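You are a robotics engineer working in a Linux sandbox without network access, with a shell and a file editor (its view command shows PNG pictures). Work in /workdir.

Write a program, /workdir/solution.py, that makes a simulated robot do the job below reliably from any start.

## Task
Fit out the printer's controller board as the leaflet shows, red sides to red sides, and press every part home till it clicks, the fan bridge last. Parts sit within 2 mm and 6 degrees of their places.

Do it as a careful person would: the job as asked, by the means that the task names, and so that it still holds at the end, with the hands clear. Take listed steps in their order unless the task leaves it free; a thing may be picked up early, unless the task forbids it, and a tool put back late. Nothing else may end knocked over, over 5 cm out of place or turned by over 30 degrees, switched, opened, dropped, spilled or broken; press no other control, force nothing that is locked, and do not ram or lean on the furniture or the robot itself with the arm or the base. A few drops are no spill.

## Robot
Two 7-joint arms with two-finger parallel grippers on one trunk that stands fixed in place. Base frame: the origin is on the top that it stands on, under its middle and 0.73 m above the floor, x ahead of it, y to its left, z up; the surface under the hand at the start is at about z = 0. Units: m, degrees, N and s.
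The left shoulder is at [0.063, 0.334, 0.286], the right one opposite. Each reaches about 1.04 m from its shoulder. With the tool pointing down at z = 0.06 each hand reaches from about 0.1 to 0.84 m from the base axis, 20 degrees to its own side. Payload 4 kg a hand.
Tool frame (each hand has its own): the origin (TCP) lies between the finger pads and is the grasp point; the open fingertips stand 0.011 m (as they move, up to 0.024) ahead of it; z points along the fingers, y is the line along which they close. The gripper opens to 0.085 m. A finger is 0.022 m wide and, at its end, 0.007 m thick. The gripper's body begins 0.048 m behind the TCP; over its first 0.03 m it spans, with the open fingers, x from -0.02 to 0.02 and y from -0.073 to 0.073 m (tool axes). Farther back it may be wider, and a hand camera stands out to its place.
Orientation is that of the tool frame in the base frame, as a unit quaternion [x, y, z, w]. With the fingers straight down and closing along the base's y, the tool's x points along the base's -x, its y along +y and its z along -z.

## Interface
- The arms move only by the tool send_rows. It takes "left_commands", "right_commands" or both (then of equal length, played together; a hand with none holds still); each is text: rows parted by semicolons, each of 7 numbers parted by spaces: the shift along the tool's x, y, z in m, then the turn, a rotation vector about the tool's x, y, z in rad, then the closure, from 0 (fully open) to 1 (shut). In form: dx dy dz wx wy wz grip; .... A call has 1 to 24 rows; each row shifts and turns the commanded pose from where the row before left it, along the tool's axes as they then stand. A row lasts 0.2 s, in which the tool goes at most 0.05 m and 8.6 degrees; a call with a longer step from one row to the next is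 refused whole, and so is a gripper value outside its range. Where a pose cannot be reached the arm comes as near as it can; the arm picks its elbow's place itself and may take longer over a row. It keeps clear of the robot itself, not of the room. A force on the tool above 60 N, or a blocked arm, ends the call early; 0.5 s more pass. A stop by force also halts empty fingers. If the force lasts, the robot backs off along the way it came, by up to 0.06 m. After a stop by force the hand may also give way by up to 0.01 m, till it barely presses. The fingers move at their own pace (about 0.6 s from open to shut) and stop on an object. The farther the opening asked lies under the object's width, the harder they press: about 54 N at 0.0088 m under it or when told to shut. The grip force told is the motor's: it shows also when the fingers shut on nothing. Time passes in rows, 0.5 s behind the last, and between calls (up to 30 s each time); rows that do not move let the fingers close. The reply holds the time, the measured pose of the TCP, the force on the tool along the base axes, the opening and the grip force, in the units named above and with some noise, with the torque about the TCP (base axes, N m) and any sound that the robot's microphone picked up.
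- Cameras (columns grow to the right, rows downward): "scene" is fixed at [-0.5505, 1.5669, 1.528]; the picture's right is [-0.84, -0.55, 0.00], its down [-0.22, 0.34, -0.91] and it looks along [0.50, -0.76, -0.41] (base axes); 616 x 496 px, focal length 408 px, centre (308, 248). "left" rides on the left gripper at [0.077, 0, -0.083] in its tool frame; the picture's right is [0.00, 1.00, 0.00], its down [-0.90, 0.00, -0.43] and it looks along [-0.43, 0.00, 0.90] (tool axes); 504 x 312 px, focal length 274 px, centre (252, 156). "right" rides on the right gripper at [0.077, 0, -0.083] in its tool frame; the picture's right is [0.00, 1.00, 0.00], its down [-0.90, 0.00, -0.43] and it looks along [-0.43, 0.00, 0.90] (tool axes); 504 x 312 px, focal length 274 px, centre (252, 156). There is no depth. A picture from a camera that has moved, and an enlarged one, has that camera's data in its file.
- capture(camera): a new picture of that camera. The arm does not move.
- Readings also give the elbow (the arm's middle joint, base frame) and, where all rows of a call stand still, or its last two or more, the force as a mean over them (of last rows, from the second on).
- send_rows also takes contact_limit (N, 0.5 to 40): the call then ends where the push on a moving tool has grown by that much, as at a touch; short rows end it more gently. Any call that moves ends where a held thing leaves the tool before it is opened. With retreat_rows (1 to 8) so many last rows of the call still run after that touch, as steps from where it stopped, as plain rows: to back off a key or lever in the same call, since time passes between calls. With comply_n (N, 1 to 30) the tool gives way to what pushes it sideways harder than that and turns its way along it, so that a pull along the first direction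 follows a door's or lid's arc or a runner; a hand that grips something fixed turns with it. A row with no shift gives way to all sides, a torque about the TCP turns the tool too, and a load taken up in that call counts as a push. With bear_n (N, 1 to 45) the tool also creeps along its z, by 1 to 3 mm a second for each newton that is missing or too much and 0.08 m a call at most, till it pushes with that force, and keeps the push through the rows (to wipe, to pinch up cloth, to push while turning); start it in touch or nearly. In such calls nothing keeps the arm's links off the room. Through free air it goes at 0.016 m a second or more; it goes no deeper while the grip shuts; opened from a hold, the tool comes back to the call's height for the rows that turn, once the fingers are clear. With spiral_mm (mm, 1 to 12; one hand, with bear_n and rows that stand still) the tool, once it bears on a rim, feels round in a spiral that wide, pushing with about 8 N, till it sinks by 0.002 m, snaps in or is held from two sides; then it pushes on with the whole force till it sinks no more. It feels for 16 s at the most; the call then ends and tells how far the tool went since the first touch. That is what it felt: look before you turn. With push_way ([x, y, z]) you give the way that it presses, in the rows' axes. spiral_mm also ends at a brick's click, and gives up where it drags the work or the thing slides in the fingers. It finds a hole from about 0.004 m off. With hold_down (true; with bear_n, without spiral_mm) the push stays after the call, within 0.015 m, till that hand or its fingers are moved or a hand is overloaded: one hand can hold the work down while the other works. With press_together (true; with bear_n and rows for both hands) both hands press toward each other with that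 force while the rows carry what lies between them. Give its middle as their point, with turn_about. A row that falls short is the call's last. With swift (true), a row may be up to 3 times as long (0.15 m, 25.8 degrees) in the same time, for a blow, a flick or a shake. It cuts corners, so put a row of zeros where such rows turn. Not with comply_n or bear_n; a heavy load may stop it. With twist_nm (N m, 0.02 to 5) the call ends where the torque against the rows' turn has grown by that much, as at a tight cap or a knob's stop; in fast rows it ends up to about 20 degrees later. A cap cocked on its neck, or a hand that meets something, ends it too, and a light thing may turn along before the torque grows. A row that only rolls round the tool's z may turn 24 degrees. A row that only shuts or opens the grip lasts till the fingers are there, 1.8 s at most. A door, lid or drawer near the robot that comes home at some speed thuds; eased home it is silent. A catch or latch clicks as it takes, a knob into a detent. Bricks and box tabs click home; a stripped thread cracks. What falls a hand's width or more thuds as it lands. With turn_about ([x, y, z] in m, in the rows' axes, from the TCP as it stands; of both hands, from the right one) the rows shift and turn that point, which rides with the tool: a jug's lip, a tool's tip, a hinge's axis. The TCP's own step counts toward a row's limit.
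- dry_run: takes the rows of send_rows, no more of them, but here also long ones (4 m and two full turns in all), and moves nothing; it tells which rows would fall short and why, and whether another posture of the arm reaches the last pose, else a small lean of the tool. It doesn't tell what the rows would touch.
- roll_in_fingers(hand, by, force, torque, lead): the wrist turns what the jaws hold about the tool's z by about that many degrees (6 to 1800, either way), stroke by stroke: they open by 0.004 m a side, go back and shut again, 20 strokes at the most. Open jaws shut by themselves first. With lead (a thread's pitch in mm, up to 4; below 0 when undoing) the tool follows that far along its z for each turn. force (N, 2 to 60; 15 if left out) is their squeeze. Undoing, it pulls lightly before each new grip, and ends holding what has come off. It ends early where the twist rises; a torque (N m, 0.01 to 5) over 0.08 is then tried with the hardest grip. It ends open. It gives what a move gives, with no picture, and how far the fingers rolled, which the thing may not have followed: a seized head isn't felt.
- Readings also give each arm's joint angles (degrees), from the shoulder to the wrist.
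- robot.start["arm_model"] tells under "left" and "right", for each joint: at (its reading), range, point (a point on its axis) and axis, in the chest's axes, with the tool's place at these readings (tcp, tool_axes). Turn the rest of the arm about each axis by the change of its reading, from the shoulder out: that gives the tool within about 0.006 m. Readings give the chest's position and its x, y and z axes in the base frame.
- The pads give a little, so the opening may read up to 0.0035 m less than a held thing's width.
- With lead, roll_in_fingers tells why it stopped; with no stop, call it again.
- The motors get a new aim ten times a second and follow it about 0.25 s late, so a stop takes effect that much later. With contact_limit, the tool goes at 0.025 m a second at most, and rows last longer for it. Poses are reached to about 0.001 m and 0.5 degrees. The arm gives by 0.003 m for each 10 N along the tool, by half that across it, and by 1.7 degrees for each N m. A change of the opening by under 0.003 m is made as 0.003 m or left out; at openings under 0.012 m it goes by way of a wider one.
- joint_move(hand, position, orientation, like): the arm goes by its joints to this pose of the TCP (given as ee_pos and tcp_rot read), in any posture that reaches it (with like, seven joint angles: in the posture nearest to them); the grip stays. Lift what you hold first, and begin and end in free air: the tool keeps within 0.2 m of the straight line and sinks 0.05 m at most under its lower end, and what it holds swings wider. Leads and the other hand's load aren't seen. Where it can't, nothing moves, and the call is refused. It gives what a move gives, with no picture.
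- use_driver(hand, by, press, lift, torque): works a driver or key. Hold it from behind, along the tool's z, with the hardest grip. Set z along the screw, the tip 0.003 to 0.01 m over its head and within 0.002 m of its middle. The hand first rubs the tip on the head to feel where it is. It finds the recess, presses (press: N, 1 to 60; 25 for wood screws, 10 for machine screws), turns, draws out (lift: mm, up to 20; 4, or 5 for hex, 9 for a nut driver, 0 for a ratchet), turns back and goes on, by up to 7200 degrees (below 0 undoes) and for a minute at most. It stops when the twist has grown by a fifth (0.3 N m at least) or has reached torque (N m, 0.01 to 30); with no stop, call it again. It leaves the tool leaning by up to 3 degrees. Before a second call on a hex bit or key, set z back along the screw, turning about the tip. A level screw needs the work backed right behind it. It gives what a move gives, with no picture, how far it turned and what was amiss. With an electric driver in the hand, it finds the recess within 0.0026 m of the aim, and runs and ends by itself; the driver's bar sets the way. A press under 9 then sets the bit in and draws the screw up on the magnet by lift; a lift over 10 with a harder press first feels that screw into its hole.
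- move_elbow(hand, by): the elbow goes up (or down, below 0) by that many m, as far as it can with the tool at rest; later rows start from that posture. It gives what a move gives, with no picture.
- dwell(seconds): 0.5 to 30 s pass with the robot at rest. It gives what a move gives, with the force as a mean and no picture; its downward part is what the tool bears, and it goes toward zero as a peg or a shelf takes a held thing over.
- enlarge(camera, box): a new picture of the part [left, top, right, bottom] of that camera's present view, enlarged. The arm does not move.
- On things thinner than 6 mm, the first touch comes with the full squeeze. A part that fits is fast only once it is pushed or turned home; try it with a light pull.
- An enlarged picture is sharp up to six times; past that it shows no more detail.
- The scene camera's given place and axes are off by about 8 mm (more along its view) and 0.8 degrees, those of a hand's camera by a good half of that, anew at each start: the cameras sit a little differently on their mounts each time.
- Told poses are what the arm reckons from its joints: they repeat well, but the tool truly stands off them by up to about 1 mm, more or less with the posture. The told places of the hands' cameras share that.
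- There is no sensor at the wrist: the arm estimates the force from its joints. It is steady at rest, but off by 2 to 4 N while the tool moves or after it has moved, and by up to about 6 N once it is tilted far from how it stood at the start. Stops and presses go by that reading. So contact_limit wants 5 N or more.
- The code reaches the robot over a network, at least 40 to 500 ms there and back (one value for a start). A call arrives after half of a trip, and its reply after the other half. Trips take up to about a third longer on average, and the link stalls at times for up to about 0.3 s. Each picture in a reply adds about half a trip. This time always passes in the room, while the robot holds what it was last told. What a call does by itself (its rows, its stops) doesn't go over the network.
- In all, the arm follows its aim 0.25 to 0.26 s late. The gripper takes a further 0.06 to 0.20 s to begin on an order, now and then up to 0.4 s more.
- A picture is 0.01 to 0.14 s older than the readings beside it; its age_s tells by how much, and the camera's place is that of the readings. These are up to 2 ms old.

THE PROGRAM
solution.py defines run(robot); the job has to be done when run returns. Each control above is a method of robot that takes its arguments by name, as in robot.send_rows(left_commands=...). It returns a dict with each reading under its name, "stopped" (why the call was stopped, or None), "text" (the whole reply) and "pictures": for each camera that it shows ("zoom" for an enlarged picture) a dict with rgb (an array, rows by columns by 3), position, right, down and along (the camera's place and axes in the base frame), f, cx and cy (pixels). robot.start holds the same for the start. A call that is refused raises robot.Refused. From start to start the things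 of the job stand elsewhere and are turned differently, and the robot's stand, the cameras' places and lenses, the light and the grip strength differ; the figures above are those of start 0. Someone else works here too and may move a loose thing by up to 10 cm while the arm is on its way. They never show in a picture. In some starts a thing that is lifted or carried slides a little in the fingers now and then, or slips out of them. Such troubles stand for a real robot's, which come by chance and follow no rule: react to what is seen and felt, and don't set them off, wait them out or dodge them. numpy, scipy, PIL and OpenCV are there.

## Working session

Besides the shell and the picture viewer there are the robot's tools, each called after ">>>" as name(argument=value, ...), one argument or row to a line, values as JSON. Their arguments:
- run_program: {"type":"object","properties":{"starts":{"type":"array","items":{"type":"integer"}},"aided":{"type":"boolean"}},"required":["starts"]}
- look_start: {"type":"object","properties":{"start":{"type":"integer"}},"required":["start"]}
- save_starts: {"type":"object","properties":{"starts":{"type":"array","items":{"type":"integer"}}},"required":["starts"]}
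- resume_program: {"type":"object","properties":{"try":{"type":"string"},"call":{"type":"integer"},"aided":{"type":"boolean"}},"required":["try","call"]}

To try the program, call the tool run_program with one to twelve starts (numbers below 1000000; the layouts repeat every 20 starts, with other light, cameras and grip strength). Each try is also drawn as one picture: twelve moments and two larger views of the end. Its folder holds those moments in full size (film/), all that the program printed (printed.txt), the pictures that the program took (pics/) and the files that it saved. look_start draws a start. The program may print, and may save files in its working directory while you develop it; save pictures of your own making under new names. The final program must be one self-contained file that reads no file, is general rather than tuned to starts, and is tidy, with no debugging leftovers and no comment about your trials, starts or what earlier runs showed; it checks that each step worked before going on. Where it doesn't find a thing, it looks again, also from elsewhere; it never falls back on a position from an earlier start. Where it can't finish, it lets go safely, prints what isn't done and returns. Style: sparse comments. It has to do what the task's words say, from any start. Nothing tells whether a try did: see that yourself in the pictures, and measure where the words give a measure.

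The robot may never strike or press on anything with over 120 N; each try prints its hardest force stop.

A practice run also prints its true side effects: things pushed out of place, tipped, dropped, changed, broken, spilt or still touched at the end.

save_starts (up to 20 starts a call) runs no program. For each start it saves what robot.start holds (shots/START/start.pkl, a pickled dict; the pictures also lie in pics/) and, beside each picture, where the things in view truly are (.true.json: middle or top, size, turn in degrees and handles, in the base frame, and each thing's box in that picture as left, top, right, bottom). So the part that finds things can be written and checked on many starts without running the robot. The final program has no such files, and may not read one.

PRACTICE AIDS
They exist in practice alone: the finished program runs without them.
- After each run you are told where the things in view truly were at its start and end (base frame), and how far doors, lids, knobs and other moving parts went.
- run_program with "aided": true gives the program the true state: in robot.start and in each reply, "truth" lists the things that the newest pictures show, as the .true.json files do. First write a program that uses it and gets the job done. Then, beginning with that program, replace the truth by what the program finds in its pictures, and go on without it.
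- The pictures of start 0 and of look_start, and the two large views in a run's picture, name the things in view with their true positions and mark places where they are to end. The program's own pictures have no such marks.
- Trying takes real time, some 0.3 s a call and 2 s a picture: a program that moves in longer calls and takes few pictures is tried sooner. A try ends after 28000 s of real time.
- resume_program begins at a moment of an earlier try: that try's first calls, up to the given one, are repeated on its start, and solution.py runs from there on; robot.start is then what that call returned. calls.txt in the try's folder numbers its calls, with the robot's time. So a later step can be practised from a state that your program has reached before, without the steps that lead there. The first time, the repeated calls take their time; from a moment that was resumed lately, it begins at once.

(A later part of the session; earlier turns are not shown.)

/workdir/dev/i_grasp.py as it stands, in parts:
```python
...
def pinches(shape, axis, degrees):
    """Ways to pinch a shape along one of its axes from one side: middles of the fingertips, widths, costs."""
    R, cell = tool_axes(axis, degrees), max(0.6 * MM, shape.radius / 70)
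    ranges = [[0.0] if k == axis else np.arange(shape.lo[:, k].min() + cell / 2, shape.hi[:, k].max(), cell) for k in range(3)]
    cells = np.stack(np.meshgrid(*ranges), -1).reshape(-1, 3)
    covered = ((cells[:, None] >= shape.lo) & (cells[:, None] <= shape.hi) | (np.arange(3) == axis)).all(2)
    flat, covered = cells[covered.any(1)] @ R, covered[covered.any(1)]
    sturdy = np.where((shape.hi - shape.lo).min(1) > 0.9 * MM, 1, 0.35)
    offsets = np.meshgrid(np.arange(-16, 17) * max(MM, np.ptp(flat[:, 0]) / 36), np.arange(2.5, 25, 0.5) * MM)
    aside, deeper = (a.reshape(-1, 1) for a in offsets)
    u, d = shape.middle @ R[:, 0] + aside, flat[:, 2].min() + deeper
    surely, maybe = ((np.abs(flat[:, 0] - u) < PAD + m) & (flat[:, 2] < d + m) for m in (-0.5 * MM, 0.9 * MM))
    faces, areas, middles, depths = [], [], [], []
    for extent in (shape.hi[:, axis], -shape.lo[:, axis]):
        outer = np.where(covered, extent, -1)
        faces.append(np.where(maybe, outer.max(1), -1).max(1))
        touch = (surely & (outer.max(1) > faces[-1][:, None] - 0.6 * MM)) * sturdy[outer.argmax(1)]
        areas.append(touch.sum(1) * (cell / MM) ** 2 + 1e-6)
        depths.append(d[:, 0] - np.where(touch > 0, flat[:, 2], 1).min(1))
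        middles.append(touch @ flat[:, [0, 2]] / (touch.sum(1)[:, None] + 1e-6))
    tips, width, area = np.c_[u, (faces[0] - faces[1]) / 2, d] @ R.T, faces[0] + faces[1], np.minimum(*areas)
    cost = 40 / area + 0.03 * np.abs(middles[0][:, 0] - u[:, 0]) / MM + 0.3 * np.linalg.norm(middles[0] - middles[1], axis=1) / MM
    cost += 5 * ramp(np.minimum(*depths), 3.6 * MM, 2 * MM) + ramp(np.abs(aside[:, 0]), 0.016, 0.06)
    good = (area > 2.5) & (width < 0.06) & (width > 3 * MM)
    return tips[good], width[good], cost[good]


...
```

```bash
cd /workdir; cat dev/j_look.py dev/g_find.py
```

```text
# ---------------------------------------------------------------- looking

class Lost(Trouble):
    """A part is not where it was thought to be."""


AROUND = range(0, 360, 45)


def in_sight(part, eye, screens):
    """The share of a part's edges that the screens (shape, pose) leave open to a point."""
    rays = apply(part.pose, part.shape.points[part.shape.outline(apply(inv(part.pose), eye))]) - eye
    passing = [shape.cast(apply(inv(T), eye), rays @ T[:3, :3]).min(0) > 0.99 for shape, T in screens]
    return np.mean(np.all([np.ones(len(rays), bool), *passing], 0))


class Eyes(Arms):
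    """Keeps the list of things true by looking at them."""

    def zoom(self, hand, low, high):
        return self.call("enlarge", camera=hand, box=[*map(float, low), *map(float, high)])["pictures"]["zoom"]

    def pixel(self, hand, point):
        x, y, z = apply(inv(self.tool(hand) @ CAMERA @ self.mount[hand]), point)
        return PICTURE / 2 + FOCAL * np.array([x, y]) / max(z, 0.01), z

    def picture(self, hand, point, size):
        """An enlargement in which a thing of that size at that point fits."""
        centre, depth = self.pixel(hand, point)
        half = PICTURE / 2 / np.clip(PICTURE[1] * depth / (FOCAL * size), 1, 6)
        centre = np.clip(centre, half, PICTURE - half)
        return View(self, hand, self.zoom(hand, centre - half, centre + half))

    def panorama(self, hand):
        """The whole view at twice the size."""
        tiles = [[self.zoom(hand, PICTURE / 2 * (u, v), PICTURE / 2 * (u + 1, v + 1)) for u in (0, 1)] for v in (0, 1)]
        return View(self, hand, {**tiles[0][0], "rgb": np.vstack([np.hstack([t["rgb"] for t in row]) for row in tiles])})

    def spread(self, hand):
        if self.closure[hand]:
            self.set_opening(hand, FULL_OPENING)

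    def rest(self):
        self.call("dwell", seconds=0.6)

    def vantages(self, hand, point, azimuths, lean, distances, subject=None):
        """Places from which a hand's camera has a point in sight, as (posture, tool pose, azimuth, cost); the cheapest first."""
        found = []
        for azimuth, distance in itertools.product(azimuths, distances):
            eye = (view_pose(point, distance, azimuth, lean) @ CAMERA)[:3, 3]
            sight = chain(eye, point + 0.06 * unit(eye - point), 12, 0.01)
            if any(a == azimuth for _, _, a, _ in found) or ball_gap(sight, np.r_[TRUNK, COLUMNS, self.balls(OTHER[hand])[:-7]]) < 0:
                continue
            screens = nearby(self.standing(subject), point, distance)
            if any(shape.cast(apply(inv(T), eye), ((point - eye) @ T[:3, :3])[None]).min() < 1 - 0.012 / distance for shape, T in screens):
                continue
            hidden = 1 - in_sight(subject, eye, screens) if subject and subject.loose else 0
            for roll in range(0, 360, 90):
                T = view_pose(point, distance, azimuth, lean, roll)
                for cost, q in self.choices(hand, T)[:1]:
                    if ball_gap(sight[2:], arm_balls(hand, q, np.zeros((0, 4)))[0, :13]) > 0:
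                        found.append((q, T, azimuth, cost + 20 * distance + 25 * hidden))
        return sorted(found, key=lambda f: f[3])

    def face(self, hand, point, azimuths, lean, distances, subject):
        """Turn a hand's camera on a point; gives the azimuth it looks from, or None."""
        reached = self.reach(hand, self.vantages(hand, point, azimuths, lean, distances, subject)[:3])
        if reached:
            self.rest()
        return reached and reached[2]

    def visit(self, stances):
        for hand, T in stances:
            self.park(OTHER[hand])
            if self.reach(hand, [(q, T) for _, q in self.choices(hand, T)[:4]]):
                self.rest()
                yield hand

    def overview(self, elsewhere=False):
        """Stances from which the hands together see the whole bench: the plain ones, or others drawn by lot."""
        stances, y = [], self.board.pose[1, 3]
        for hand in HANDS[::-1]:
            if not elsewhere:
                for x, dy, roll in ((0.25, 0.2, 0), (0.22, 0.12, 180)):
                    stances.append((hand, view_pose((x, y + dy * SIDE[hand], 0), 0.48, roll=roll)))
                continue
            self.park(OTHER[hand])
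            for x, dy in ((0.12, 0.02), (0.34, 0.05), (0.34, 0.28), (0.12, 0.28)):
                point = np.array([x, y + dy * SIDE[hand], 0.05])
                some = self.vantages(hand, point, np.add(AROUND, self.random.uniform(0, 45)), 25, (0.36, 0.45))
                stances += [(hand, some[self.random.integers(len(some))][1])] if some else []
        return stances

    def set_up(self):
        """Find the board, the leaflet and the way the cameras sit, and then all the rest."""
        wall = Thing("wall", WALL, pose((0.385, 1.2, 0), turn((0, 1, 0), 20)))
        self.mount = {h: np.eye(4) for h in HANDS}
        self.things = [wall, Thing("robot", FEET, np.eye(4)), Thing("robot", MAST, np.eye(4))]
        for hand in HANDS:
            self.move(hand, shifted(self.tool(hand), UP * max(0.37 - self.tool(hand)[2, 3], 0)), 0.04)
        sweep = ("right", 0.1), ("right", -0.1), ("left", 0.3), ("left", 0.1)
        for hand in self.visit([(h, view_pose((0.24, y, 0), 0.5)) for h, y in sweep]):
            self.board = find_board(View(self, hand, self.call("capture", camera=hand)["pictures"][hand]), self.random)
            if self.board:
                break
        else:
            raise Trouble("the board is not to be seen")
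        centre, far, near = self.board.middle, [], []
        self.things += [self.board, Thing("neighbours", NEIGHBOURS, pose((0, centre[1], 0)))]
        cover = Thing("cover", Shape([block("any", 230, 0, 250, 500, 0, 50)]), pose((0, centre[1], 0)))
        self.things.append(cover)
        for hand in HANDS[::-1]:
            far += [self.panorama(hand) for _ in self.visit([s for s in self.overview() if s[0] == hand])]
            for azimuths, lean in (((90, 45, 135), 35), ((0, 180), 25), ((270, 315, 225), 35), ((45, 225), 30), ((135, 315), 30)):
                if self.face(hand, centre, azimuths, lean, (0.24, 0.32, 0.4), cover) is not None:
                    near.append(self.picture(hand, centre, 0.14))
        self.things.remove(cover)
        support = calibrate(self.board, near + far, self.random)
        debug("calibrated", len(near), len(far), support, self.board.pose[:3, 3], [untwist(m) * 1000 for m in self.mount.values()])
        if support < 0.5:
            raise Trouble("the board does not look as it should")
        wall.pose[1, 3] = self.board.pose[1, 3] - 0.35
        self.things.append(find_leaflet(far, self.board))
        self.survey(views=far)
        return True

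    def survey(self, elsewhere=False, views=None):
        """Find the holders and the loose parts anew."""
        for hand in HANDS:
            self.park(hand)
            self.spread(hand)
        stances = self.overview(elsewhere)
        views = views or [self.panorama(hand) for hand in self.visit(stances)]
        fixed = [t for t in self.things if not t.loose and t.name != "holder"]
        scans = [Scan(view, fixed) for view in views]
        holders = find_holders(scans, self.board, self.random)
        big = max(holders, [t for t in self.things if t.name == "holder"], key=len) + find_bridge(scans, fixed, self.board, self.random)
        spots, zooms = find_spots(scans, self.board), []
        self.things = fixed + big
        for hand in self.visit(stances[::-1]):
            zooms.append([])
            for point, _ in spots:
                if (np.abs(self.pixel(hand, point)[0] / PICTURE - 0.5) < 0.48).all() and not showing(zooms[-1], point, 0.025):
                    zooms[-1].append(self.picture(hand, point, 0.05))
        for part in find_parts(spots, zooms, self.things, self.random):
            if sum(t.name == part.name for t in self.things) < sum(seat[0] == part.name for seat in SEATS):
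                self.things.append(part)
        debug_survey(self, views)

    def locate(self, part, views, anew=False):
        """Fit a part's pose, starting from where it is thought to be; gives the pose and the edge support."""
        shape, point, others = part.shape, part.middle, self.standing(part)
        views = showing(views, point, 0.004) or views
        if part.name == "bridge":
            return fit_edges(shape, part.pose, views, (4, 3) + REACHES, (3, 3, 3, 5, 5, 5), nearby(others, point, 0.1))
        scans = [Scan(view, [t for t in others if t.name != "wall"], point) for view in views]
        stages = [(12, 16, 2.5, 10), (6, 20, 1.5, 5), (3, 24, 0.6, 2)]
        poses = [part.pose, *search(shape, np.tile(part.pose, (12, 1, 1)), scans, stages, self.random)[0]]
        if anew:
            poses += [T for _, T in guesses(shape, point, None, scans, self.random)[:5]]
        T, support, _ = refine(shape, poses, scans, nearby(others, point))
        if part.name in KEYED:
            T, support, _ = refine(shape, [T, T @ HALF_TURN], scans, nearby(others, point))
        return T, support

    def inspect(self, part):
        """Look at a part from near by and from two sides, and place it and its neighbours anew."""
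        point, views, azimuths = part.middle, [], AROUND
        for hand in sorted(HANDS, key=lambda h: (0.2 - point[1]) * SIDE[h]):
            while len(views) < 2:
                self.park(OTHER[hand])
                self.spread(hand)
                azimuth = self.face(hand, point, azimuths, 30, np.array([0.22, 0.3, 0.38]) + 0.5 * part.shape.radius, part)
                if azimuth is None:
                    break
                views.append(self.picture(hand, point, 0.035 + 1.7 * part.shape.radius))
                azimuths = [a for a in azimuths if 80 < (a - azimuth) % 360 < 280]
        T, support = self.locate(part, views, anew=True) if views else (None, 0)
        debug_fit("inspect", part, T, support, views)
        if support < 0.55:
            raise Lost(f"the {part.name} is not where it was")
        part.pose, part.views = T, views
        for other in self.standing(part):
            if other.loose and other.name != "bridge" and len(showing(views, other.middle, 0.006)) == 2:
                T, support = self.locate(other, views)
                other.pose = T if support > 0.6 else other.pose

    def register(self, view):
        """Shift a view so that it has the board just where it is known to be."""
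        parts = [(t.shape, t.pose) for t in self.things if t.name in SHAPES]
        T, support = fit_edges(BOARD, self.board.pose, [view], REACHES, (2, 2, 2, 0.15, 0.15, 0.15), parts)
        debug("register", view.hand, round(float(support), 2), (T[:3, 3] - self.board.pose[:3, 3]) / MM)
        if support > 0.35:
            view.told = self.board.pose @ inv(T) @ view.told
        return view

# ---------------------------------------------------------------- finding the things of the job

REACHES = (2, 1.6, 1.2, 1, 0.8, 0.6, 0.45, 0.3)
ANY_TURN = Rotation.random(1500, random_state=1).as_matrix()
SPOT_HUES = {"red": ("blue driver", "gold driver", "red fuse", "relay"), "gold": ("blue driver", "gold driver", "relay", "stick"),
             "green": ("gold driver", "plug"), "blue": ("blue driver", "blue fuse"), "purple": ("blue driver",)}


@functools.cache
def resting_turns(shape):
    """For each broad face of a shape's hull, the turns in which the shape lies on it."""
    hull = ConvexHull(shape.corners)
    corners, normals = shape.corners[hull.simplices], hull.equations[:, :3]
    areas = np.linalg.norm(np.cross(corners[:, 1] - corners[:, 0], corners[:, 2] - corners[:, 0]), axis=1) / 2
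    areas, faces = (normals @ normals.T > 0.999) @ areas, []
    for i in np.argsort(-areas):
        if areas[i] > 10 * MM ** 2 and all(normals[i] @ n < 0.985 for n in faces):
            faces.append(normals[i])
    faces = [n for n in faces if np.abs(n).max() > 0.95]
    return [np.array([turn(UP, yaw) @ Rotation.align_vectors(-UP, n)[0].as_matrix() for yaw in range(0, 360, 12)]) for n in faces]


def placed(turns, local, points):
    """Poses with the given turns that put a point of the shape at the given points."""
    poses = np.tile(np.eye(4), (len(turns), 1, 1))
    poses[:, :3, :3], poses[:, :3, 3] = turns, points - turns @ local
    return poses


def resting(shape, low=-0.0005, high=0.024):
    def settle(poses):
        lowest = (poses[:, 2, :3] @ shape.corners.T).min(1) + poses[:, 2, 3]
        poses[:, 2, 3] += np.clip(lowest, low, high) - lowest
        return poses
    return settle


def showing(views, point, radius):
    """The views in which a point is well inside and not behind a finger."""
    inside = [v for v in views if v.inside(v.project(point), radius * v.f / np.linalg.norm(point - v.pose[:3, 3]))]
    return [v for v in inside if not v.hidden(point[None])[0]]


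def guesses(shape, point, hue, scans, random):
    """Poses, lying on a face or at any slant, in which a shape would explain a coloured spot and what is round it."""
    tinted = np.array([c == hue or (c, hue) == ("pin", "gold") for c in shape.colours])
    local = np.average((shape.lo + shape.hi)[tinted] / 2, 0, np.prod(shape.hi - shape.lo, 1)[tinted]) if tinted.any() else shape.middle
    settle, found = resting(shape), []
    for turns in resting_turns(shape):
        seeds = placed(np.tile(turns, (12, 1, 1)), local, point + random.normal(0, 0.003, (12 * len(turns), 3)))
        seeds[::2] = resting(shape, 0, 0)(seeds[::2])
        stages = [(12, 12, 2.5, 7), (5, 20, 1.6, 4), (3, 24, 0.7, 3)]
        poses, scores = search(shape, settle(seeds), scans, stages, random, LEVEL + [0, 0, 1, 0, 0, 0], settle=settle)
        found += zip(scores[:2], poses)
    seeds = placed(ANY_TURN, local, point + random.normal(0, 0.002, (len(ANY_TURN), 3)))
    stages = [(50, 12, 3, 14), (24, 20, 2, 9), (12, 24, 1.2, 5), (8, 24, 0.6, 3)]
    poses, scores = search(shape, settle(seeds), scans, stages, random, settle=settle)
    return sorted(found + list(zip(scores[:4], poses)), key=lambda f: -f[0])


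def refine(shape, poses, scans, others):
    """Edge fit from several poses; gives the best pose, its edge support and its colour score for each view."""
    results = []
    for T in poses:
        T, support = fit_edges(shape, T, [s.view for s in scans], REACHES, others=others)
        results.append((T, support, sum(s.score(shape, T[None], 0.3, 400)[0] for s in scans) / sum(s.trust for s in scans)))
    return max(results, key=lambda r: merit(*r[1:]))


def merit(support, score):
    return 300 * support + score


def nearby(things, point, reach=0.03):
    return [(t.shape, t.pose) for t in things if t.shape.distance(apply(inv(t.pose), point[None]))[0] < reach]


def identify(names, point, hue, scans, things, random):
    """The part, of those named, that is best seen at a spot: name, pose, edge support, colour score."""
    tries = {name: guesses(SHAPES[name], point, hue, scans, random) for name in names}
    best, results = max(found[0][0] for found in tries.values()), []
    for name, found in tries.items():
        poses = [T for score, T in found[:8] if score > best - 0.25 * abs(best) - 30 * len(scans)]
        if poses:
            results.append((name, *refine(SHAPES[name], poses, scans, nearby(things, point))))
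    return max(results, key=lambda r: merit(*r[2:]))


def bench_grid(board, z):
    x, y = np.meshgrid(np.arange(-0.085, 0.58, 0.002), board.pose[1, 3] + np.arange(-0.66, 0.415, 0.002), indexing="ij")
    return np.dstack([x, y, np.full_like(x, z)])


def from_above(scan, image, grid):
    pixels = (scan.cells(scan.view.project(grid)) - 0.5).astype(np.float32)
    return cv2.remap(image.astype(np.float32), pixels[..., 0], pixels[..., 1], cv2.INTER_LINEAR)


def find_spots(scans, board):
    """Coloured spots that the known things do not explain, as (point, hue); the strongest first."""
    grids, heat = np.array([bench_grid(board, z) for z in (0.005, 0.013, 0.021, 0.032)]), 0
    for scan in scans:
        extra = [scan.surplus(hue) for hue in SPOT_HUES]
        heat = heat + np.array([[cv2.GaussianBlur(from_above(scan, image, grid), (0, 0), 1.5) for grid in grids] for image in extra]) ** 2
    spots = []
    while len(spots) < 40 and heat.max() > 0.12:
        k, *cell = np.unravel_index(heat.argmax(), heat.shape)
        spots.append((grids[tuple(cell)], list(SPOT_HUES)[k]))
        heat[k] *= np.linalg.norm(grids[0, ..., :2] - spots[-1][0][:2], axis=2) > 0.014
    return spots


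def find_parts(spots, zooms, things, random):
    """The parts that explain the spots, given the enlargements taken at each stance; the surest first."""
    found = []
    for point, hue in spots:
        known = things + [t for _, t in found]
        groups = [showing(z, point, 0.012) for z in zooms]
        views = [min(some, key=lambda v: np.abs(v.project(point) / v.size - 0.5).max()) for some in groups if some]
        scans = [Scan(view, known, point) for view in views]
        left = [scan.unexplained(point, hue) for scan in scans]
        if sum(left) < 0.25:
            continue
        for scan, share in zip(scans, left):
            scan.trust = np.clip(1.5 * share / max(left), 0.1, 1)
        name, T, support, score = identify(SPOT_HUES[hue], point, hue, scans, known, random)
        debug("spot", point, hue, np.round(left, 2), name, support, score)
        part = Thing(name, SHAPES[name], T)
        if support > (0.5 if score > 12 else 0.7) and merit(support, score) > 190 and not nearby(things, part.middle, 0):
            found.append((merit(support, score), part))
    return [thing for _, thing in sorted(found, key=lambda f: -f[0])]


def level_poses(xs, ys, yaws):
    return np.array([pose((x, y, 0), R) for R in [turn(UP, yaw) for yaw in yaws] for x in xs for y in ys])


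def find_board(view, random):
    seeds = level_poses(np.arange(0.14, 0.42, 0.008), np.arange(-0.3, 0.5, 0.008), (-100, -90, -80))
    poses, scores = search(BOARD, seeds, [Scan(view)], [(40, 20, 4, 4), (10, 30, 2, 2), (4, 30, 1, 1)], random, LEVEL, 300)
    debug("board", poses[0][:3, 3], scores[0])
    return Thing("board", BOARD, poses[0]) if scores[0] > 500 else None


def calibrate(board, views, random):
    """Find the board's pose together with the way each camera sits on its hand."""
    for view in views:
        seeds = np.array([shifted(board.pose, (x * MM, y * MM, 0)) for x in range(-22, 23, 2) for y in range(-22, 23, 2)])
        T = search(BOARD, seeds, [Scan(view)], [(6, 20, 2, 1), (3, 24, 1, 0.5), (2, 24, 0.5, 0.2)], random, LEVEL, 1200)[0][0]
        view.nudge = untwist(inv(view.pose) @ board.pose @ inv(T) @ view.pose)
    reaches = 2, 2, 1.5, 1.5, 1, 1, 1, 0.7, 0.7, 0.5, 0.5, 0.4, 0.3, 0.3
    board.pose, support = fit_edges(BOARD, board.pose, views, reaches, (20, 20, 0.5, 0.1, 0.1, 5), wander=0.4, calibrate=True)
    return support


def find_leaflet(views, board):
    """Its foot is a long step from table to paper behind the board; its ends are steps along its leaning face."""
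    def steps(T, along, across, axis):
        grid, total = apply(T, along[:, None] + across), 0
        for view, level in zip(views, levels):
            image = cv2.remap(level, np.float32(view.project(grid)), None, cv2.INTER_LINEAR)
            image[(image == 0) | view.hidden(grid.reshape(-1, 3)).reshape(image.shape)] = np.nan
            rise = np.nan_to_num(image[4:] - image[:-4])
            total = total + np.clip(rise, -0.3, 0.3).mean(1)
        return along[2:-2, axis], cv2.blur(total, (1, 3)).ravel()

    tries, levels = [], [np.log(view.rgb.max(2) + np.float32(20)) for view in views]
    for yaw in range(-8, 9, 2):
        T = pose(board.pose[:3, 3], turn(UP, yaw))
        x, rise = steps(T, np.arange(0.09, 0.28, 0.002)[:, None] * [1, 0, 0], np.arange(-0.17, 0.17, 0.005)[:, None] * [0, 1, 0], 0)
        tries.append((rise.max(), T @ pose((x[rise.argmax()], 0, 0), turn((0, 1, 0), 20))))
    T = max(tries, key=lambda t: t[0])[1]
    y, rise = steps(T, np.arange(-0.31, 0.31, 0.002)[:, None] * [0, 1, 0], np.arange(0.005, 0.08, 0.004)[:, None] * UP, 1)
    return Thing("leaflet", LEAFLET, shifted(T @ pose((0, y[(rise[:-210] - rise[210:]).argmax()] + 0.21, 0)), (-0.003, 0, 0)))


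def find_holders(scans, board, random):
    holders = []
    seeds = level_poses(np.arange(0.05, 0.42, 0.025), board.pose[1, 3] + np.arange(-0.4, 0.401, 0.025), range(0, 180, 20))
    for _ in HOLDERS:
        poses, scores = search(HOLDERS[0], seeds, scans, [(20, 20, 10, 8), (6, 30, 4, 4), (3, 30, 1.5, 1.5)], random, LEVEL, 200)
        debug("holder", scores[0], poses[0][:3, 3])
        if scores[0] < 2000:
            break
        near = [s.view for s in scans]
        fits = [(*fit_edges(shape, poses[0] @ pose(R=turn(UP, yaw)), near, (4, 3, 2, 1.5, 1, 0.7), (5, 5, 0.1, 0.1, 0.1, 5)), shape)
                for shape in HOLDERS for yaw in (0, 180)]
        T, _, shape = max(fits, key=lambda f: f[1])
        holders.append(Thing("holder", shape, T))
        for scan in scans:
            scan.add(shape, T)
    return holders


def fan_guesses(scans, board):
    """Groups of poses for an upright bridge, whose fan is a dark ring between a lighter hub and a lighter frame."""
    grid, r = bench_grid(board, 0.043), np.hypot(*np.indices((25, 25)) - 12) * 2
    zones = [np.float32(zone / zone.sum()) for zone in ((r > 10) & (r < 17), r < 6.5, (r > 19.5) & (r < 24))]
    heat = 0
    for scan in scans:
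        level = np.log(scan.rgb.max(2) + 20)
        unhidden = scan.depth > (0.045 - scan.eye[2]) / np.minimum(scan.rays[..., 2], -0.01)
        valid = cv2.erode(from_above(scan, unhidden, grid), np.uint8(r < 20)) > 0.9
        image = from_above(scan, level, grid)
        ring, hub, rim = (cv2.filter2D(image, -1, zone) for zone in zones)
        spread = np.sqrt(np.maximum(cv2.filter2D(image ** 2, -1, zones[0]) - ring ** 2, 0))
        heat = heat + valid * np.maximum(np.minimum(hub, rim) - ring - 0.4 * spread, 0)
    heat = cv2.GaussianBlur(heat, (0, 0), 0.8)
    for _ in range(3):
        point = grid[np.unravel_index(heat.argmax(), heat.shape)]
        yield level_poses(point[:1], point[1:2], range(0, 180, 8))
        heat = heat * (np.linalg.norm(grid - point, axis=2) > 0.02)


def dark_guesses(scans, board, random):
    """Groups of poses, any way up, in which the bridge would explain what is darker than the table round it."""
    shape, scans = SHAPES["bridge"], [scan.darkness() for scan in scans]
    settle = resting(shape, 0, 0.04)
    for _ in range(3):
        angles = np.c_[90 * random.integers(4, size=20000) + random.normal(0, 10, 20000), random.uniform(0, 180, 20000)]
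        points = random.uniform((0.05, -0.3, 0.02), (0.45, 0.3, 0.05), (len(angles), 3)) + [0, board.pose[1, 3], 0]
        seeds = placed(Rotation.from_euler("xz", angles, degrees=True).as_matrix(), shape.middle, points)
        T = search(shape, seeds, scans, [(80, 20, 8, 10), (30, 30, 5, 8), (10, 40, 3, 4)], random, settle=settle)[0][0]
        rolled = placed(np.array([T[:3, :3] @ turn((1, 0, 0), a) for a in range(0, 360, 12)]), shape.middle, apply(T, shape.middle))
        yield [search(shape, S[None], scans, [(1, 60, 5, 2), (1, 60, 3, 2), (1, 60, 1.5, 1)], random, settle=settle)[0][0] for S in rolled]
        for scan in scans:
            scan.add(shape, T)


def find_bridge(scans, things, board, random):
    shape, best = SHAPES["bridge"], (None, 0.0)
    for seeds in itertools.chain(fan_guesses(scans, board), dark_guesses(scans, board, random)):
        point = apply(seeds[0], shape.middle)
        views, others = showing([s.view for s in scans], point, 0.015), nearby(things, point, 0.1)
        tries = [fit_edges(shape, T, views, (5, 4, 3, 2, 1.5, 1), (5, 5, 5, 8, 4, 8)) for T in seeds]
        for T, _ in sorted(tries, key=lambda t: -t[1])[:2]:
            best = max(best, fit_edges(shape, T, views, (3,) + REACHES, (3, 3, 3, 5, 5, 5), others), key=lambda b: b[1])
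        debug("bridge", best[1], point, max(t[1] for t in tries))
        if best[1] > 0.6:
            break
    if best[1] < 0.45:
        return []
    for scan in scans:
        scan.add(shape, best[0])
    return [Thing("bridge", shape, best[0])]
```

```bash
cd /workdir; cat dev/h_motion.py; cat dev/dbg.py; cat /tmp/fb.py; cat dev/build.sh dev/sm.sh
```

```text
# ---------------------------------------------------------------- moving the arms

class Trouble(Exception):
    """A step did not work out; the caller looks again and retries."""


class Declined(Trouble):
    """The robot refused a call."""


def rows_between(start, goal, closure, step):
    d = inv(start) @ goal
    spin = untwist(d)[3:]
    n = int(max(1, np.ceil(np.linalg.norm(d[:3, 3]) / step), np.ceil(np.degrees(np.linalg.norm(spin)) / 8)))
    return [[*Rotation.from_rotvec(-spin * i / n).apply(d[:3, 3] / n), *spin / n, closure] for i in range(n)]


class Arms:
    """Both arms, their cameras, and the things that they have to keep clear of."""

    def __init__(self, robot):
        self.robot, self.reply = robot, robot.start
        self.closure = {h: 0.0 for h in HANDS}
        self.mount = {h: np.eye(4) for h in HANDS}
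        self.gain = {h: white_balance(robot.start["pictures"][h]["rgb"]) for h in HANDS}
        self.held = {h: None for h in HANDS}
        self.trail = {h: [] for h in HANDS}
        self.things = []
        self.clicks = 0
        self.random = np.random.default_rng(0)

    def call(self, control, **arguments):
        try:
            self.reply = {**self.reply, **getattr(self.robot, control)(**arguments)}
        except self.robot.Refused as refusal:
            raise Declined(str(refusal)) from None
        self.clicks += sum(line.count("snap") + line.count("click") for line in self.reply["text"].splitlines() if line.startswith("heard"))
        for hand in HANDS:
            if self.held[hand]:
                part, grasp = self.held[hand]
                part.pose = self.tool(hand) @ inv(grasp.local)
        return self.reply

    def tool(self, hand):
        return pose(self.reply[hand + "_ee_pos"], Rotation.from_quat(self.reply[hand + "_tcp_rot"]).as_matrix())

    def joints(self, hand):
        return np.radians(self.reply[hand + "_joint angles"])

    def opening(self, hand):
        return self.reply[hand + "_opening"]

    def force(self, hand):
        return np.array(self.reply[hand + "_wrist_force"])

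    def holds(self, hand, width):
        return max(width - 4 * MM, 1.5 * MM) < self.opening(hand) < width + 1.5 * MM and self.reply[hand + "_gripper_force"] > 5

    def send(self, hand, rows, **options):
        for i in range(0, len(rows), 24):
            text = "; ".join(" ".join(f"{v:.6f}" for v in row) for row in rows[i:i + 24])
            if self.call("send_rows", **{hand + "_commands": text}, **options)["stopped"]:
                break
        return self.reply["stopped"]

    def still(self, hand, count):
        return [[0, 0, 0, 0, 0, 0, self.closure[hand]]] * count

    def shift(self, hand, by):
        """Shift the commanded pose along the base axes."""
        return self.send(hand, [[*by @ self.tool(hand)[:3, :3], 0, 0, 0, self.closure[hand]]] + self.still(hand, 2))

    def line(self, hand, goal, step=0.02, **options):
        """Straight move; gives the reason if it was stopped."""
        return self.send(hand, rows_between(self.tool(hand), goal, self.closure[hand], step) + self.still(hand, 2), **options)

    def move(self, hand, goal, step=0.02, exact=False, **options):
        """Straight move that has to arrive."""
        for _ in range(4 if exact else 2):
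            if self.line(hand, goal, step, **options):
                raise Trouble(f"the {hand} hand was stopped: {self.reply['stopped']}")
            if gap(self.tool(hand), goal) < (0.2 if exact else 2.5) * MM and angle(self.tool(hand), goal) < (0.25 if exact else 3):
                break
        if gap(self.tool(hand), goal) > 4 * MM:
            raise Trouble(f"the {hand} hand fell short")

    def set_opening(self, hand, width):
        self.closure[hand] = float(np.clip(1 - width / FULL_OPENING, 0, 1))
        self.send(hand, self.still(hand, 3))

    def gear(self, hand, opening=None, held=None):
        """Balls round a hand, its fingertips and its load."""
        opening = self.opening(hand) if opening is None else opening
        balls = np.r_[hand_balls(opening), [(0, s * (opening / 2 + 0.004), tip_reach(opening) - 0.012, 0.014) for s in (-1, 1)]]
        if held or self.held[hand]:
            part, grasp = held or self.held[hand]
            half = np.ptp(part.shape.corners, axis=0) / 2
            along = np.array([max(half[0] - 0.015, 0), 0, 0])
            ends = apply(inv(grasp.local), [part.shape.middle - along, part.shape.middle + along])
            balls = np.r_[balls, chain(*ends, 5 if along[0] else 1, np.linalg.norm(half - along))]
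        return balls

    def balls(self, hand):
        return arm_balls(hand, self.joints(hand), self.gear(hand))[0]

    def standing(self, *but):
        but = [*but, *(held[0] for held in self.held.values() if held)]
        return [t for t in self.things if t not in but]

    def clearance(self, hand, q, gear, things, other=True):
        """For rows of joint angles, the room to the table, the things and the robot, with the other arm as it stands or parked."""
        balls = arm_balls(hand, q, gear)
        centres, radii = balls[:, 4:, :3].reshape(-1, 3), balls[:, 4:, 3].ravel()
        free = centres[:, 2] - radii
        for thing in things:
            local = apply(inv(thing.pose), centres)
            near = np.linalg.norm(local - thing.shape.middle, axis=1) - radii < thing.shape.radius + 0.04
            if near.any() and thing.name != "robot":
                free[near] = np.minimum(free[near], thing.shape.distance(local[near]) - radii[near])
        return np.min([free.reshape(len(balls), -1).min(1), ball_gap(balls, np.r_[TRUNK, COLUMNS[COLUMNS[:, 1] * SIDE[hand] < 0]]),
                       ball_gap(balls[:, 11:], COLUMNS), ball_gap(balls[:, 14:], balls[:, :5]),
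                       ball_gap(balls, self.balls(OTHER[hand]) if other else PARKED_BALLS[OTHER[hand]]) - 0.01], 0)

    def choices(self, hand, goal, then=None, gear=None, other=True, but=None):
        """Good postures at a goal, the cheapest first; 'then' is a pose near by and an opening to which the hand goes on."""
        q, room = postures(hand, goal)
        index, things = np.flatnonzero(room > 5), self.standing(but)
        if len(index) and then:
            following, more = postures(hand, then[0])
            room = np.where(np.abs(following - q).max(1) < 1.0, np.minimum(room, more), -1)
            index = np.flatnonzero(room > 5)
            if len(index):
                index = index[self.clearance(hand, following[index], hand_balls(then[1]), things, False) > 0.003]
        if len(index):
            index = index[self.clearance(hand, q[index], self.gear(hand) if gear is None else gear, things, other) > 0.008]
        cost = np.abs(q - self.joints(hand)) @ JOINT_COST + 2.5 * np.abs(SWIVEL) + 15 / np.maximum(room, 1)
        return [(cost[i], q[i]) for i in sorted(index, key=lambda i: cost[i])]

    def path_clear(self, hand, a, b, slack=0.17):
        t = np.linspace(0, 1, 3 + int(np.abs(b - a) @ JOINT_COST / 0.05))
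        q = a + (b - a) * t[:, None]
        tcp = forward(hand, q)[0][:, -1]
        along = np.clip((tcp - tcp[0]) @ unit(tcp[-1] - tcp[0]), 0, np.linalg.norm(tcp[-1] - tcp[0]))
        stray = np.linalg.norm(tcp - tcp[0] - along[:, None] * unit(tcp[-1] - tcp[0]), axis=1).max()
        if stray > slack or tcp[:, 2].min() < min(tcp[0, 2], tcp[-1, 2]) - 0.04:
            return False
        gear, gain = self.gear(hand), 0.03 * np.abs(b - a) @ JOINT_COST * t
        height = (arm_balls(hand, q, gear)[:, 4:] @ [0, 0, 1, -1]).min(1)
        return all((room >= np.minimum(wanted, np.minimum(room[0] + gain, room[-1] + gain[::-1]) - 0.003)).all()
                   for room, wanted in ((height, 0.055), (self.clearance(hand, q, gear, self.standing()), 0.02)))

    def plain_route(self, hand, goal):
        """Joint waypoints to a posture, or None; a load is kept low and near the straight line, where a fall does the least harm."""
        start, slack = self.joints(hand), 0.04 if self.held[hand] else 0.17
        if self.path_clear(hand, start, goal, slack):
            return [goal]
        a, b = forward(hand, np.array([start, goal]))[0][:, -1]
        t = np.linspace(0, 1, 3 + int(np.abs(goal - start) @ JOINT_COST / 1.2))[1:-1, None]
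        for level in (0.11, 0.135, 0.16, 0.2):
            line = np.maximum(a + (b - a) * t, (0.14, -1, level))
            way = pinned(hand, start + (goal - start) * t, line)
            on_line = np.abs(forward(hand, way)[0][:, -1] - line).max() < 0.03
            if on_line and self.clearance(hand, way, self.gear(hand), self.standing()).min() > 0.022:
                if all(self.path_clear(hand, *leg, slack) for leg in zip([start, *way], [*way, goal])):
                    return [*way, goal]
        return None

    def roundabout_route(self, hand, goal):
        start = self.joints(hand)
        if self.path_clear(hand, start, goal):
            return [goal]
        outward, inward = [], []
        for trial in range(80):
            share = self.random.choice([0, 1, self.random.uniform(0.1, 0.9)], p=[0.15, 0.15, 0.7])
            via = start + (goal - start) * share + self.random.normal(0, 0.05 + 0.007 * trial, 7)
            via[1] -= np.sign(via[1]) * self.random.uniform(0, 0.4)
            via = np.clip(via, JOINT_MIN + 0.15, JOINT_MAX - 0.1)
            if self.clearance(hand, via, self.gear(hand), self.standing())[0] < 0.03:
                continue
            first, second = self.path_clear(hand, start, via), self.path_clear(hand, via, goal)
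            if first and second:
                return [via, goal]
            for a, b in [(via, v) for v in inward[-3:] if first] + [(v, via) for v in outward[-3:] if second]:
                if self.path_clear(hand, a, b):
                    return [a, b, goal]
            outward += [via] * first
            inward += [via] * second
        return None

    def swing(self, hand, q, goal=None, splits=4):
        """One joint move; where the robot declines it, its halves."""
        places, R = forward(hand, q)
        T = pose(places[0, -1], R[0]) if goal is None else goal
        try:
            self.call("joint_move", hand=hand, position=T[:3, 3].tolist(), like=np.degrees(q).tolist(),
                      orientation=Rotation.from_matrix(T[:3, :3]).as_quat().tolist())
        except Declined:
            debug("refused", hand, splits, np.degrees(self.joints(hand)), np.degrees(q), T[:3, 3])
            return splits > 0 and self.swing(hand, (self.joints(hand) + q) / 2, None, splits - 1) and self.swing(hand, q, goal, splits - 1)
        if self.reply["stopped"]:
            raise Trouble(f"the {hand} arm was stopped: {self.reply['stopped']}")
        return True

    def reach(self, hand, options):
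        """Go to the first of the options (posture, pose, ...) to which there is a way, a plain one if any; gives that option."""
        for router, some in ((self.plain_route, options[:12]), (self.roundabout_route, options[:4])):
            for option in some:
                start, way = self.joints(hand), router(hand, option[0])
                if way and all(self.swing(hand, via) for via in way[:-1]) and self.swing(hand, *option[:2]):
                    self.trail[hand] += [start, *way[:-1]]
                    return option
        return None

    def travel(self, hand, goal, postures):
        """Go to a pose through free air in one of the given postures, the other arm having made way."""
        self.park(OTHER[hand])
        if not self.reach(hand, [(q, goal) for _, q in postures]):
            raise Trouble(f"no way for the {hand} arm")

    def withdraw(self, hand):
        """Try to take an arm out to its own side, if need be by the way that it came."""
        parked, trail = np.r_[PARKED[:6], self.joints(hand)[6].clip(-2.8, 2.8)], self.trail[hand]
        while np.abs(self.joints(hand) - parked)[:6].max() > 0.15 and not self.reach(hand, [(parked, None)]):
            if not trail or not self.path_clear(hand, self.joints(hand), trail[-1]) or not self.swing(hand, trail.pop()):
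                return False
        trail.clear()
        return True

    def park(self, hand):
        for _ in range(2):
            if self.withdraw(hand) or (not self.held[OTHER[hand]] and self.withdraw(OTHER[hand]) and self.withdraw(hand)):
                return
            self.line(hand, shifted(self.tool(hand), 0.05 * UP), contact_limit=10)
        raise Trouble(f"the {hand} arm cannot make way")

import pickle as _pickle, time as _time
np.set_printoptions(precision=3, suppress=True, linewidth=200)
_S = {"n": 0, "calls": 0, "t": 0.0}


def debug(*a):
    with open("/dev/stdout" if _S.get("echo") else "log.txt", "a") as f:
        print(f"[{_S['calls']} {_S['t']:.0f}s]", *[round(float(x), 4) if isinstance(x, (float, np.floating)) else x for x in a], file=f)


def debug_reply(arms, control, arguments):
    _S["calls"] += 1
    _S["t"] = arms.reply["time_s"]
    if control in ("enlarge", "capture"):
        return
    lines = [l for l in arms.reply["text"].splitlines() if not l.startswith(("left_", "right_", "time_s", "chest", "truth", "sound: none", "left joints allow", "right joints allow", "stops so far"))]
    if lines and lines != _S.get("lines"):
        debug("  reply", control, {k: v for k, v in arguments.items() if k in ("hand", "contact_limit", "bear_n", "spiral_mm")}, " | ".join(lines)[:400])
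    _S["lines"] = lines


def debug_trouble(e):
    import traceback
    debug("TROUBLE", e if isinstance(e, Trouble) else "BUG " + traceback.format_exc())


def _draw(v, shape, T, im=None):
    im = np.ascontiguousarray(v.rgb[:, :, ::-1]) if im is None else im
    if hasattr(shape, "points"):
        for u in v.project(apply(T, shape.points[shape.outline(apply(inv(T), v.pose[:3, 3]))])):
            if 0 <= u[0] < im.shape[1] - 1 and 0 <= u[1] < im.shape[0] - 1:
                im[int(round(u[1])), int(round(u[0]))] = (255, 255, 0)
    return im


def debug_fit(what, part, T, support, views):
    _S["n"] += 1
    if T is None:
        return debug(what, part.name, "no views")
    debug(f"#{_S['n']}", what, part.name, round(float(support), 2), "change", untwist(inv(part.pose) @ T) * np.repeat([1000, 57.3], 3))
    im = np.hstack([_draw(v, part.shape, T) for v in views])
    cv2.putText(im, f"{_S['n']} {what} {support:.2f}", (3, 14), 0, .5, (0, 255, 255), 1)
    cv2.imwrite(f"f{_S['n']:03d}_{what}.jpg", im)
    _pickle.dump((part.name, part.pose, T, [(v.hand, cv2.imencode(".png", v.rgb)[1], v.f, v.centre, v.pose, [(s.lo[0, 1] * 2, P) for s, P in v.fingers], v.gain) for v in views]), open(f"f{_S['n']:03d}.pkl", "wb"))


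def debug_survey(job, views):
    _S["n"] += 1
    debug(f"#{_S['n']}", "survey", [(t.name, (t.middle * 1000).round().astype(int).tolist(), round(180 - lean(t.pose))) for t in job.things if t.loose or t.name in ("holder", "leaflet")])
    ims = []
    for v in views[:4]:
        im = None
        for t in job.things:
            im = _draw(v, t.shape, t.pose, im)
        ims.append(im)
    ims += [0 * ims[0]] * (4 - len(ims))
    cv2.imwrite(f"f{_S['n']:03d}_survey.jpg", np.vstack([np.hstack(ims[:2]), np.hstack(ims[2:])]))
    _pickle.dump([(t.name, t.pose, t.loose, HOLDERS.index(t.shape) if t.name == "holder" else t.shape is MAST) for t in job.things], open(f"things{_S['n']:03d}.pkl", "wb"))


def _shape_key(shape):
    for k, v in [*SHAPES.items(), ("BOARD", BOARD), ("H0", HOLDERS[0]), ("H1", HOLDERS[1]), ("LEAFLET", LEAFLET), ("WALL", WALL), ("NEIGHBOURS", NEIGHBOURS), ("FEET", FEET), ("MAST", MAST)]:
        if v is shape:
            return k


def _state(job):
    things = [t for t in job.things if _shape_key(t.shape)]
    return dict(things=[(t.name, _shape_key(t.shape), {k: v for k, v in vars(t).items() if k not in ("name", "shape", "views")}) for t in things],
                held={h: v and (things.index(v[0]), vars(v[1])) for h, v in job.held.items() if not v or v[0] in things},
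                done=[SEATS.index(t) for t in job.done], mount=job.mount, gain=job.gain, closure=job.closure, reply={k: v for k, v in job.reply.items() if k.startswith(("left_", "right_", "time"))})


def _restore(robot, state):
    shapes = {**SHAPES, "BOARD": BOARD, "H0": HOLDERS[0], "H1": HOLDERS[1], "LEAFLET": LEAFLET, "WALL": WALL, "NEIGHBOURS": NEIGHBOURS, "FEET": FEET, "MAST": MAST}
    robot.start["pictures"] = {h: {"rgb": np.full((4, 4, 3), 128.0)} for h in HANDS}
    job = Job(robot)
    job.mount.update(state["mount"])
    job.done = [SEATS[i] for i in state["done"] if isinstance(i, int)]
    job.gain, job.closure = state["gain"], state["closure"]
    job.reply = {**state["reply"], **job.reply}
    for name, key, more in state["things"]:
        job.things.append(Thing(name, shapes[key], None))
        vars(job.things[-1]).update(more)
    job.board = next(t for t in job.things if t.name == "board")
    for h, v in state["held"].items():
        if v:
            g = Grasp(None, None, None)
            vars(g).update(v[1])
            job.held[h] = job.things[v[0]], g
    return job


_call = Arms.call


def _logged_call(self, control, **arguments):
    if type(self.robot).__name__ != "Fake":
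        with open("states.pkl", "ab") as f:
            _pickle.dump((_S["calls"], _state(self)), f)
    reply = _call(self, control, **arguments)
    debug_reply(self, control, arguments)
    return reply


Arms.call = _logged_call
import sys; sys.path.insert(0,'/workdir/dev'); from br import *
m._S['echo']=True
rows=[]
for a in sys.argv[1:]:
    job,views=case(a)
    fixed=[t for t in job.things if not t.loose]
    scans=[m.Scan(v,fixed) for v in views]
    t=time.time(); b=m.find_bridge(scans,fixed,job.board,job.random)
    print(a,round(time.time()-t,1),[((x.middle*1000).round(),round(180-m.lean(x.pose))) for x in b],[(x.middle*1000).round() for x in job.things if x.name=='bridge'])
    ims=[]
    for v in views[:4]:
        im=m._draw(v,b[0].shape,b[0].pose) if b else v.rgb[:,:,::-1]
        c=v.project(b[0].middle if b else job.board.middle)
        ims.append(cv2.resize(cv2.getRectSubPix(np.ascontiguousarray(im),(300,200),(float(c[0]),float(c[1]))),None,fx=1.5,fy=1.5))
    rows.append(np.hstack(ims))
cv2.imwrite('/workdir/pics/v.png',np.vstack(rows))
#!/bin/bash
# build.sh [final] [extra files]
cd /workdir/dev
if [ "$1" = final ]; then python3 strip.py > ../solution.py; else cat [a-z]_*.py dbg.py "$@" > ../solution.py; fi
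python3 -m py_compile ../solution.py && rm -rf ../__pycache__
#!/bin/bash
python3 /workdir/dev/lg.py "$@" | grep -v keyed | sed 's/head pan, tilt: \[[^]]*\]//' | grep -vE "reply (send_rows|joint_move|dwell) \{[^}]*\} *$" | grep -vE "seated|: contact$|touched|179\.|held thing left the tool$" | cut -c1-${W:-190}
```

```bash
cd /workdir; sed -i 's/(width < 0.06) & (width > 3 \* MM)/(width < 0.06) \& (width > 3.4 * MM)/' dev/i_grasp.py; grep -n "width > 3" dev/i_grasp.py; cat dev/d_things.py; cat dev/br.py; ls runs | tail -30
```

```text
103:    good = (area > 2.5) & (width < 0.06) & (width > 3.4 * MM)

# ---------------------------------------------------------------- the things of the job (mm; red sides at -x, feet at z = 0)

def block(colour, x, y, half_x, half_y, z0, z1, chamfer=0.0):
    return colour, x - half_x, x + half_x, y - half_y, y + half_y, z0, z1, chamfer


def driver_shape(sink, card):
    boxes = [block(card, 0, 0, 7.55, 10.15, 8.5, 10.15), block(sink, 0, 1, 4.75, 6.95, 10.15, 12.1),
             block("grey", 0, -8.2, 1.2, 1.2, 10.15, 11)]
    boxes += [block(sink, x, 1, 0.5, 6.95, 12.1, 22) for x in (-4.25, -1.42, 1.42, 4.25)]
    for x, colour in ((-6.35, "red"), (6.35, "black")):
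        boxes += [block(colour, x, 0, 1.2, 10.15, *z) for z in ((6, 8.5), (10.15, 10.2))]
        boxes += [block("pin", x, (k - 3.5) * 2.54, 0.32, 0.32, 0, 6) for k in range(8)]
    return Shape(boxes, 0.9, blank=("grey",))


def fuse_shape(colour):
    blades = [block("metal", x, 0, 2.62, 0.4, 0, 6.55) for x in (-4.6, 4.6)]
    return Shape([block(colour, 0, 0, 9.1, 2.1, 6.55, 16.6, 0.26), block(colour, 0, 0, 9.45, 2.55, 16.6, 19, 0.4)] + blades, 0.7)


def board_shape():
    top = 11.6
    boxes = [block("navy", 0, 0, 79, 52, 0, top), block("black", 14, -8, 6.9, 6.9, top, 12.85),
             block("black", -20, -28, 12.5, 9.5, top, 21.95, 0.35), block("red", -34.5, -28, 2, 9.5, top, 21.95, 0.35),
             block("green", 18, -34, 12.4, 6, top, 23.3, 0.35), block("white", 56, -28, 6.4, 3.5, top, 21.5, 0.35)]
    boxes += [block("black", -58, y, 11.4, 4.45, top, 21.25, 0.35) for y in (-14, -36)]
    for s in (-1, 1):
        boxes += [block("orange", 81.5 * s, 0, 1.5, 56, 0, 14.6, 0.9), block("orange", 0, 54.5 * s, 83, 1.5, 0, 14.6, 0.9),
                  block("orange", 91 * s, 0, 8, 9, 0, 4, 0.6), block("any", 92 * s, 0, 3.5, 3.5, 4, 6.5),
                  block("any", 68 * s, 26, 3, 3, top, 23.6)]
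    for x in (-42, -14, 14, 42):
        boxes += [block(colour, x + dx, 26, 2.2, 11.4, top, 20.7, 0.2) for dx, colour in ((-6.35, "red"), (6.35, "black"))]
        boxes += [block("white", x, 46, 6.6, 3.1, top, 17.6)]
    return Shape(boxes, 1.8)


TERMINALS = (-7.5, -2.5, 2.5, 7.5)
SHAPES = {
    "blue driver": driver_shape("blue", "purple"),
    "gold driver": driver_shape("gold", "green"),
    "red fuse": fuse_shape("red"),
    "blue fuse": fuse_shape("blue"),
    "relay": Shape([block("grey", 1.5, 0, 9.5, 7.95, 8, 30, 0.75), block("red", -9.5, 0, 1.5, 7.95, 8, 30, 0.75)]
                   + [block("gold", -6.5, 0, 0.4, 3.15, 0, 8)] + [block("gold", 5, y, 2.45, 0.4, 0, 8) for y in (-4.25, 4.25)], 0.9),
    "plug": Shape([block("green", 0, 0, 10.5, 7.05, 8.4, 21.4, 0.65), block("green", 0, 0, 10.05, 3.48, 0, 8.4)]
                  + [block("grey", x, 0, 1.5, 7.1, 13.9, 16.9) for x in TERMINALS]
                  + [block("black", x, 0, 1.6, 1.6, 21.35, 21.45) for x in TERMINALS],
                  0.8, blank=("grey",), rings=[(x, 7.2 * s, 15.4, 1.72, 0, s, 0) for x in TERMINALS for s in (-1, 1)]),
    "stick": Shape([block("gold", 0, 0, 7.95, 3.72, 6.7, 36.9, 1.6), block("metal", 0, 0, 4.2, 1.3, 0, 6.7)], 0.9),
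    "bridge": Shape([block("grey", 0, 0, 20, 20, 33, 43), block("grey", 0, 0, 74.5, 21, 30, 33)]
                    + [block("black", x, 0, 6.4, 16.6, 0, 30) for x in (-68, 68)], 1.5, rings=[(0, 0, 43.05, 18.3, 0, 0, 1)]),
}
BOARD = board_shape()
HOLDERS = [
    Shape([block("white", 0, 0, 46, 75, 0, 5), block("white", 0, 55, 6.8, 3.8, 5, 16)]
          + [block("white", x, y, 9.3, 12, 5, 16) for x in (-24, 24) for y in (-48, 4)], 2.5),
    Shape([block("white", 0, 0, 46, 75, 0, 5), block("white", 0, 51, 12.9, 6.4, 5, 16), block("white", 0, -4, 12.4, 9.4, 5, 16)]
          + [block("white", x, -51, 10.8, 4.2, 5, 16) for x in (-26, 26)], 2.5),
]
LEAFLET = Shape([("any", 0, 150, -210, 210, 0, 282, 0)])
WALL = Shape([("any", 0, 150, -2400, 0, 0, 282, 0)])
NEIGHBOURS = Shape([block("any", 250, -430, 13, 13, 0, 25), block("any", 277, -595, 48, 78, 0, 105),
                    block("any", 300, -770, 52, 55, 0, 35)])
FEET = Shape([block("any", x, y, r * np.cos(a), r * np.sin(a), 0, top) for a in np.radians([20, 37, 53, 70])
              for x, y, r, top in ((60, -330, 48, 290), (60, 330, 48, 290), (0, 0, 47, 80))])
MAST = Shape([block("any", -5, 0, 90, 28, 80, 135)])

# What goes where on the board, in the leaflet's order: name, place of the part's foot, height of the socket's rim.
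Task = collections.namedtuple("Task", "name place rim")
SEATS = [*(Task("blue driver", (x, 26, 13.9), 20.7) for x in (-42, -14, 14)), Task("gold driver", (42, 26, 13.9), 20.7),
         Task("red fuse", (-58, -14, 14.6), 21.25), Task("blue fuse", (-58, -36, 14.6), 21.25), Task("relay", (-20, -28, 14), 21.95),
         Task("plug", (18, -34, 14.7), 23.3), Task("stick", (56, -28, 14), 21.5), Task("bridge", (0, 26, 11.6), 23.6)]
KEYED = ("blue driver", "gold driver", "relay")
# The fingers that put a part in keep above this level of it, those that hand it over keep below.
WAIST = {"blue driver": 12, "gold driver": 12, "red fuse": 13.7, "blue fuse": 13.7, "relay": 18, "plug": 13, "stick": 21, "bridge": 33.5}
HALF_TURN = pose(R=turn(UP, 180))


class Thing:
    def __init__(self, name, shape, T):
        self.name, self.shape, self.pose = name, shape, T
        self.loose = name in SHAPES
        self.views = []

    @property
    def middle(self):
        return apply(self.pose, self.shape.middle)
import sys, glob, pickle, numpy as np, cv2, time, types
sys.path.insert(0,'/workdir/dev'); import st, hold
m=hold.m
def pans(f):
    run=f.split('/')[-2]; n=f[-7:-4]
    call=next(int(l[1:].split()[0]) for l in open(f'/workdir/runs/{run}/log.txt') if f'#{int(n)} survey' in l)
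    _,job=st.load(run,call-1,m)
    return job,[mk(x) for x in pickle.load(open(f,'rb'))]
def mk(x):
    hand,png,f,centre,P,fing,gain=x
    v=m.View.__new__(m.View); v.hand=hand; v.mounts={h:np.eye(4) for h in m.HANDS}; v.rgb=cv2.imdecode(png,1); v.f=f; v.centre=centre
    v.size=np.array(v.rgb.shape[1::-1]); v.told=P; v.fingers=[(m.finger_shape(w),T) for w,T in fing]; v.gain=gain; v.nudge=np.zeros(6)
    v.smooth=cv2.GaussianBlur(np.sqrt(v.rgb.astype(np.float32)/255),(0,0),0.9)
    return v
def case(a):
    return pans('/workdir/runs/'+a) if a.endswith('pkl') else hold.panoramas(a)
020_start1
020_start13
020_start19
021_start10
021_start15
021_start17
021_start2
021_start3
022_start3
023_start19
024_start19
025_start17
025_start2
025_start3
025_start5
025_start6
026_start17
027_start11
027_start12
027_start2
027_start7
027_start8
027_start9
028_start14
028_start16
028_start18
028_start24
028_start33
028_start39
030_start18
```

```bash
cd /workdir; time python3 /tmp/fb.py 025_start17 025_start5 028_start16 028_start33 028_start39 027_start9 2>&1 | cat
```

```text
[0 0s] bridge 0.6587 [ 0.299 -0.098  0.022] 0.6441
[0 0s] bridge 0.6025 [0.351 0.022 0.022] 0.5628
[0 0s] bridge 0.6656 [0.377 0.259 0.022] 0.6538
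[0 0s] bridge 0.6228 [0.365 0.041 0.022] 0.6161
[0 0s] bridge 0.6018 [0.373 0.004 0.022] 0.5836
[0 0s] bridge 0.6277 [0.379 0.293 0.022] 0.5927
025_start17 2.8 [(array([299., -97.,  21.]), 1)] [array([297., -96.,  21.])]
025_start5 2.7 [(array([351.,  24.,  23.]), 3)] [array([352.,  23.,  21.])]
028_start16 1.6 [(array([379., 260.,  20.]), 0)] [array([378., 260.,  22.])]
028_start33 2.2 [(array([366.,  41.,  22.]), 1)] [array([367.,  42.,  21.])]
028_start39 1.7 [(array([373.,   4.,  20.]), 2)] [array([372.,   4.,  21.])]
027_start9 2.3 [(array([378., 293.,  21.]), 2)] [array([379., 293.,  21.])]
real	0m19.852s
user	0m19.717s
sys	0m0.384s
```

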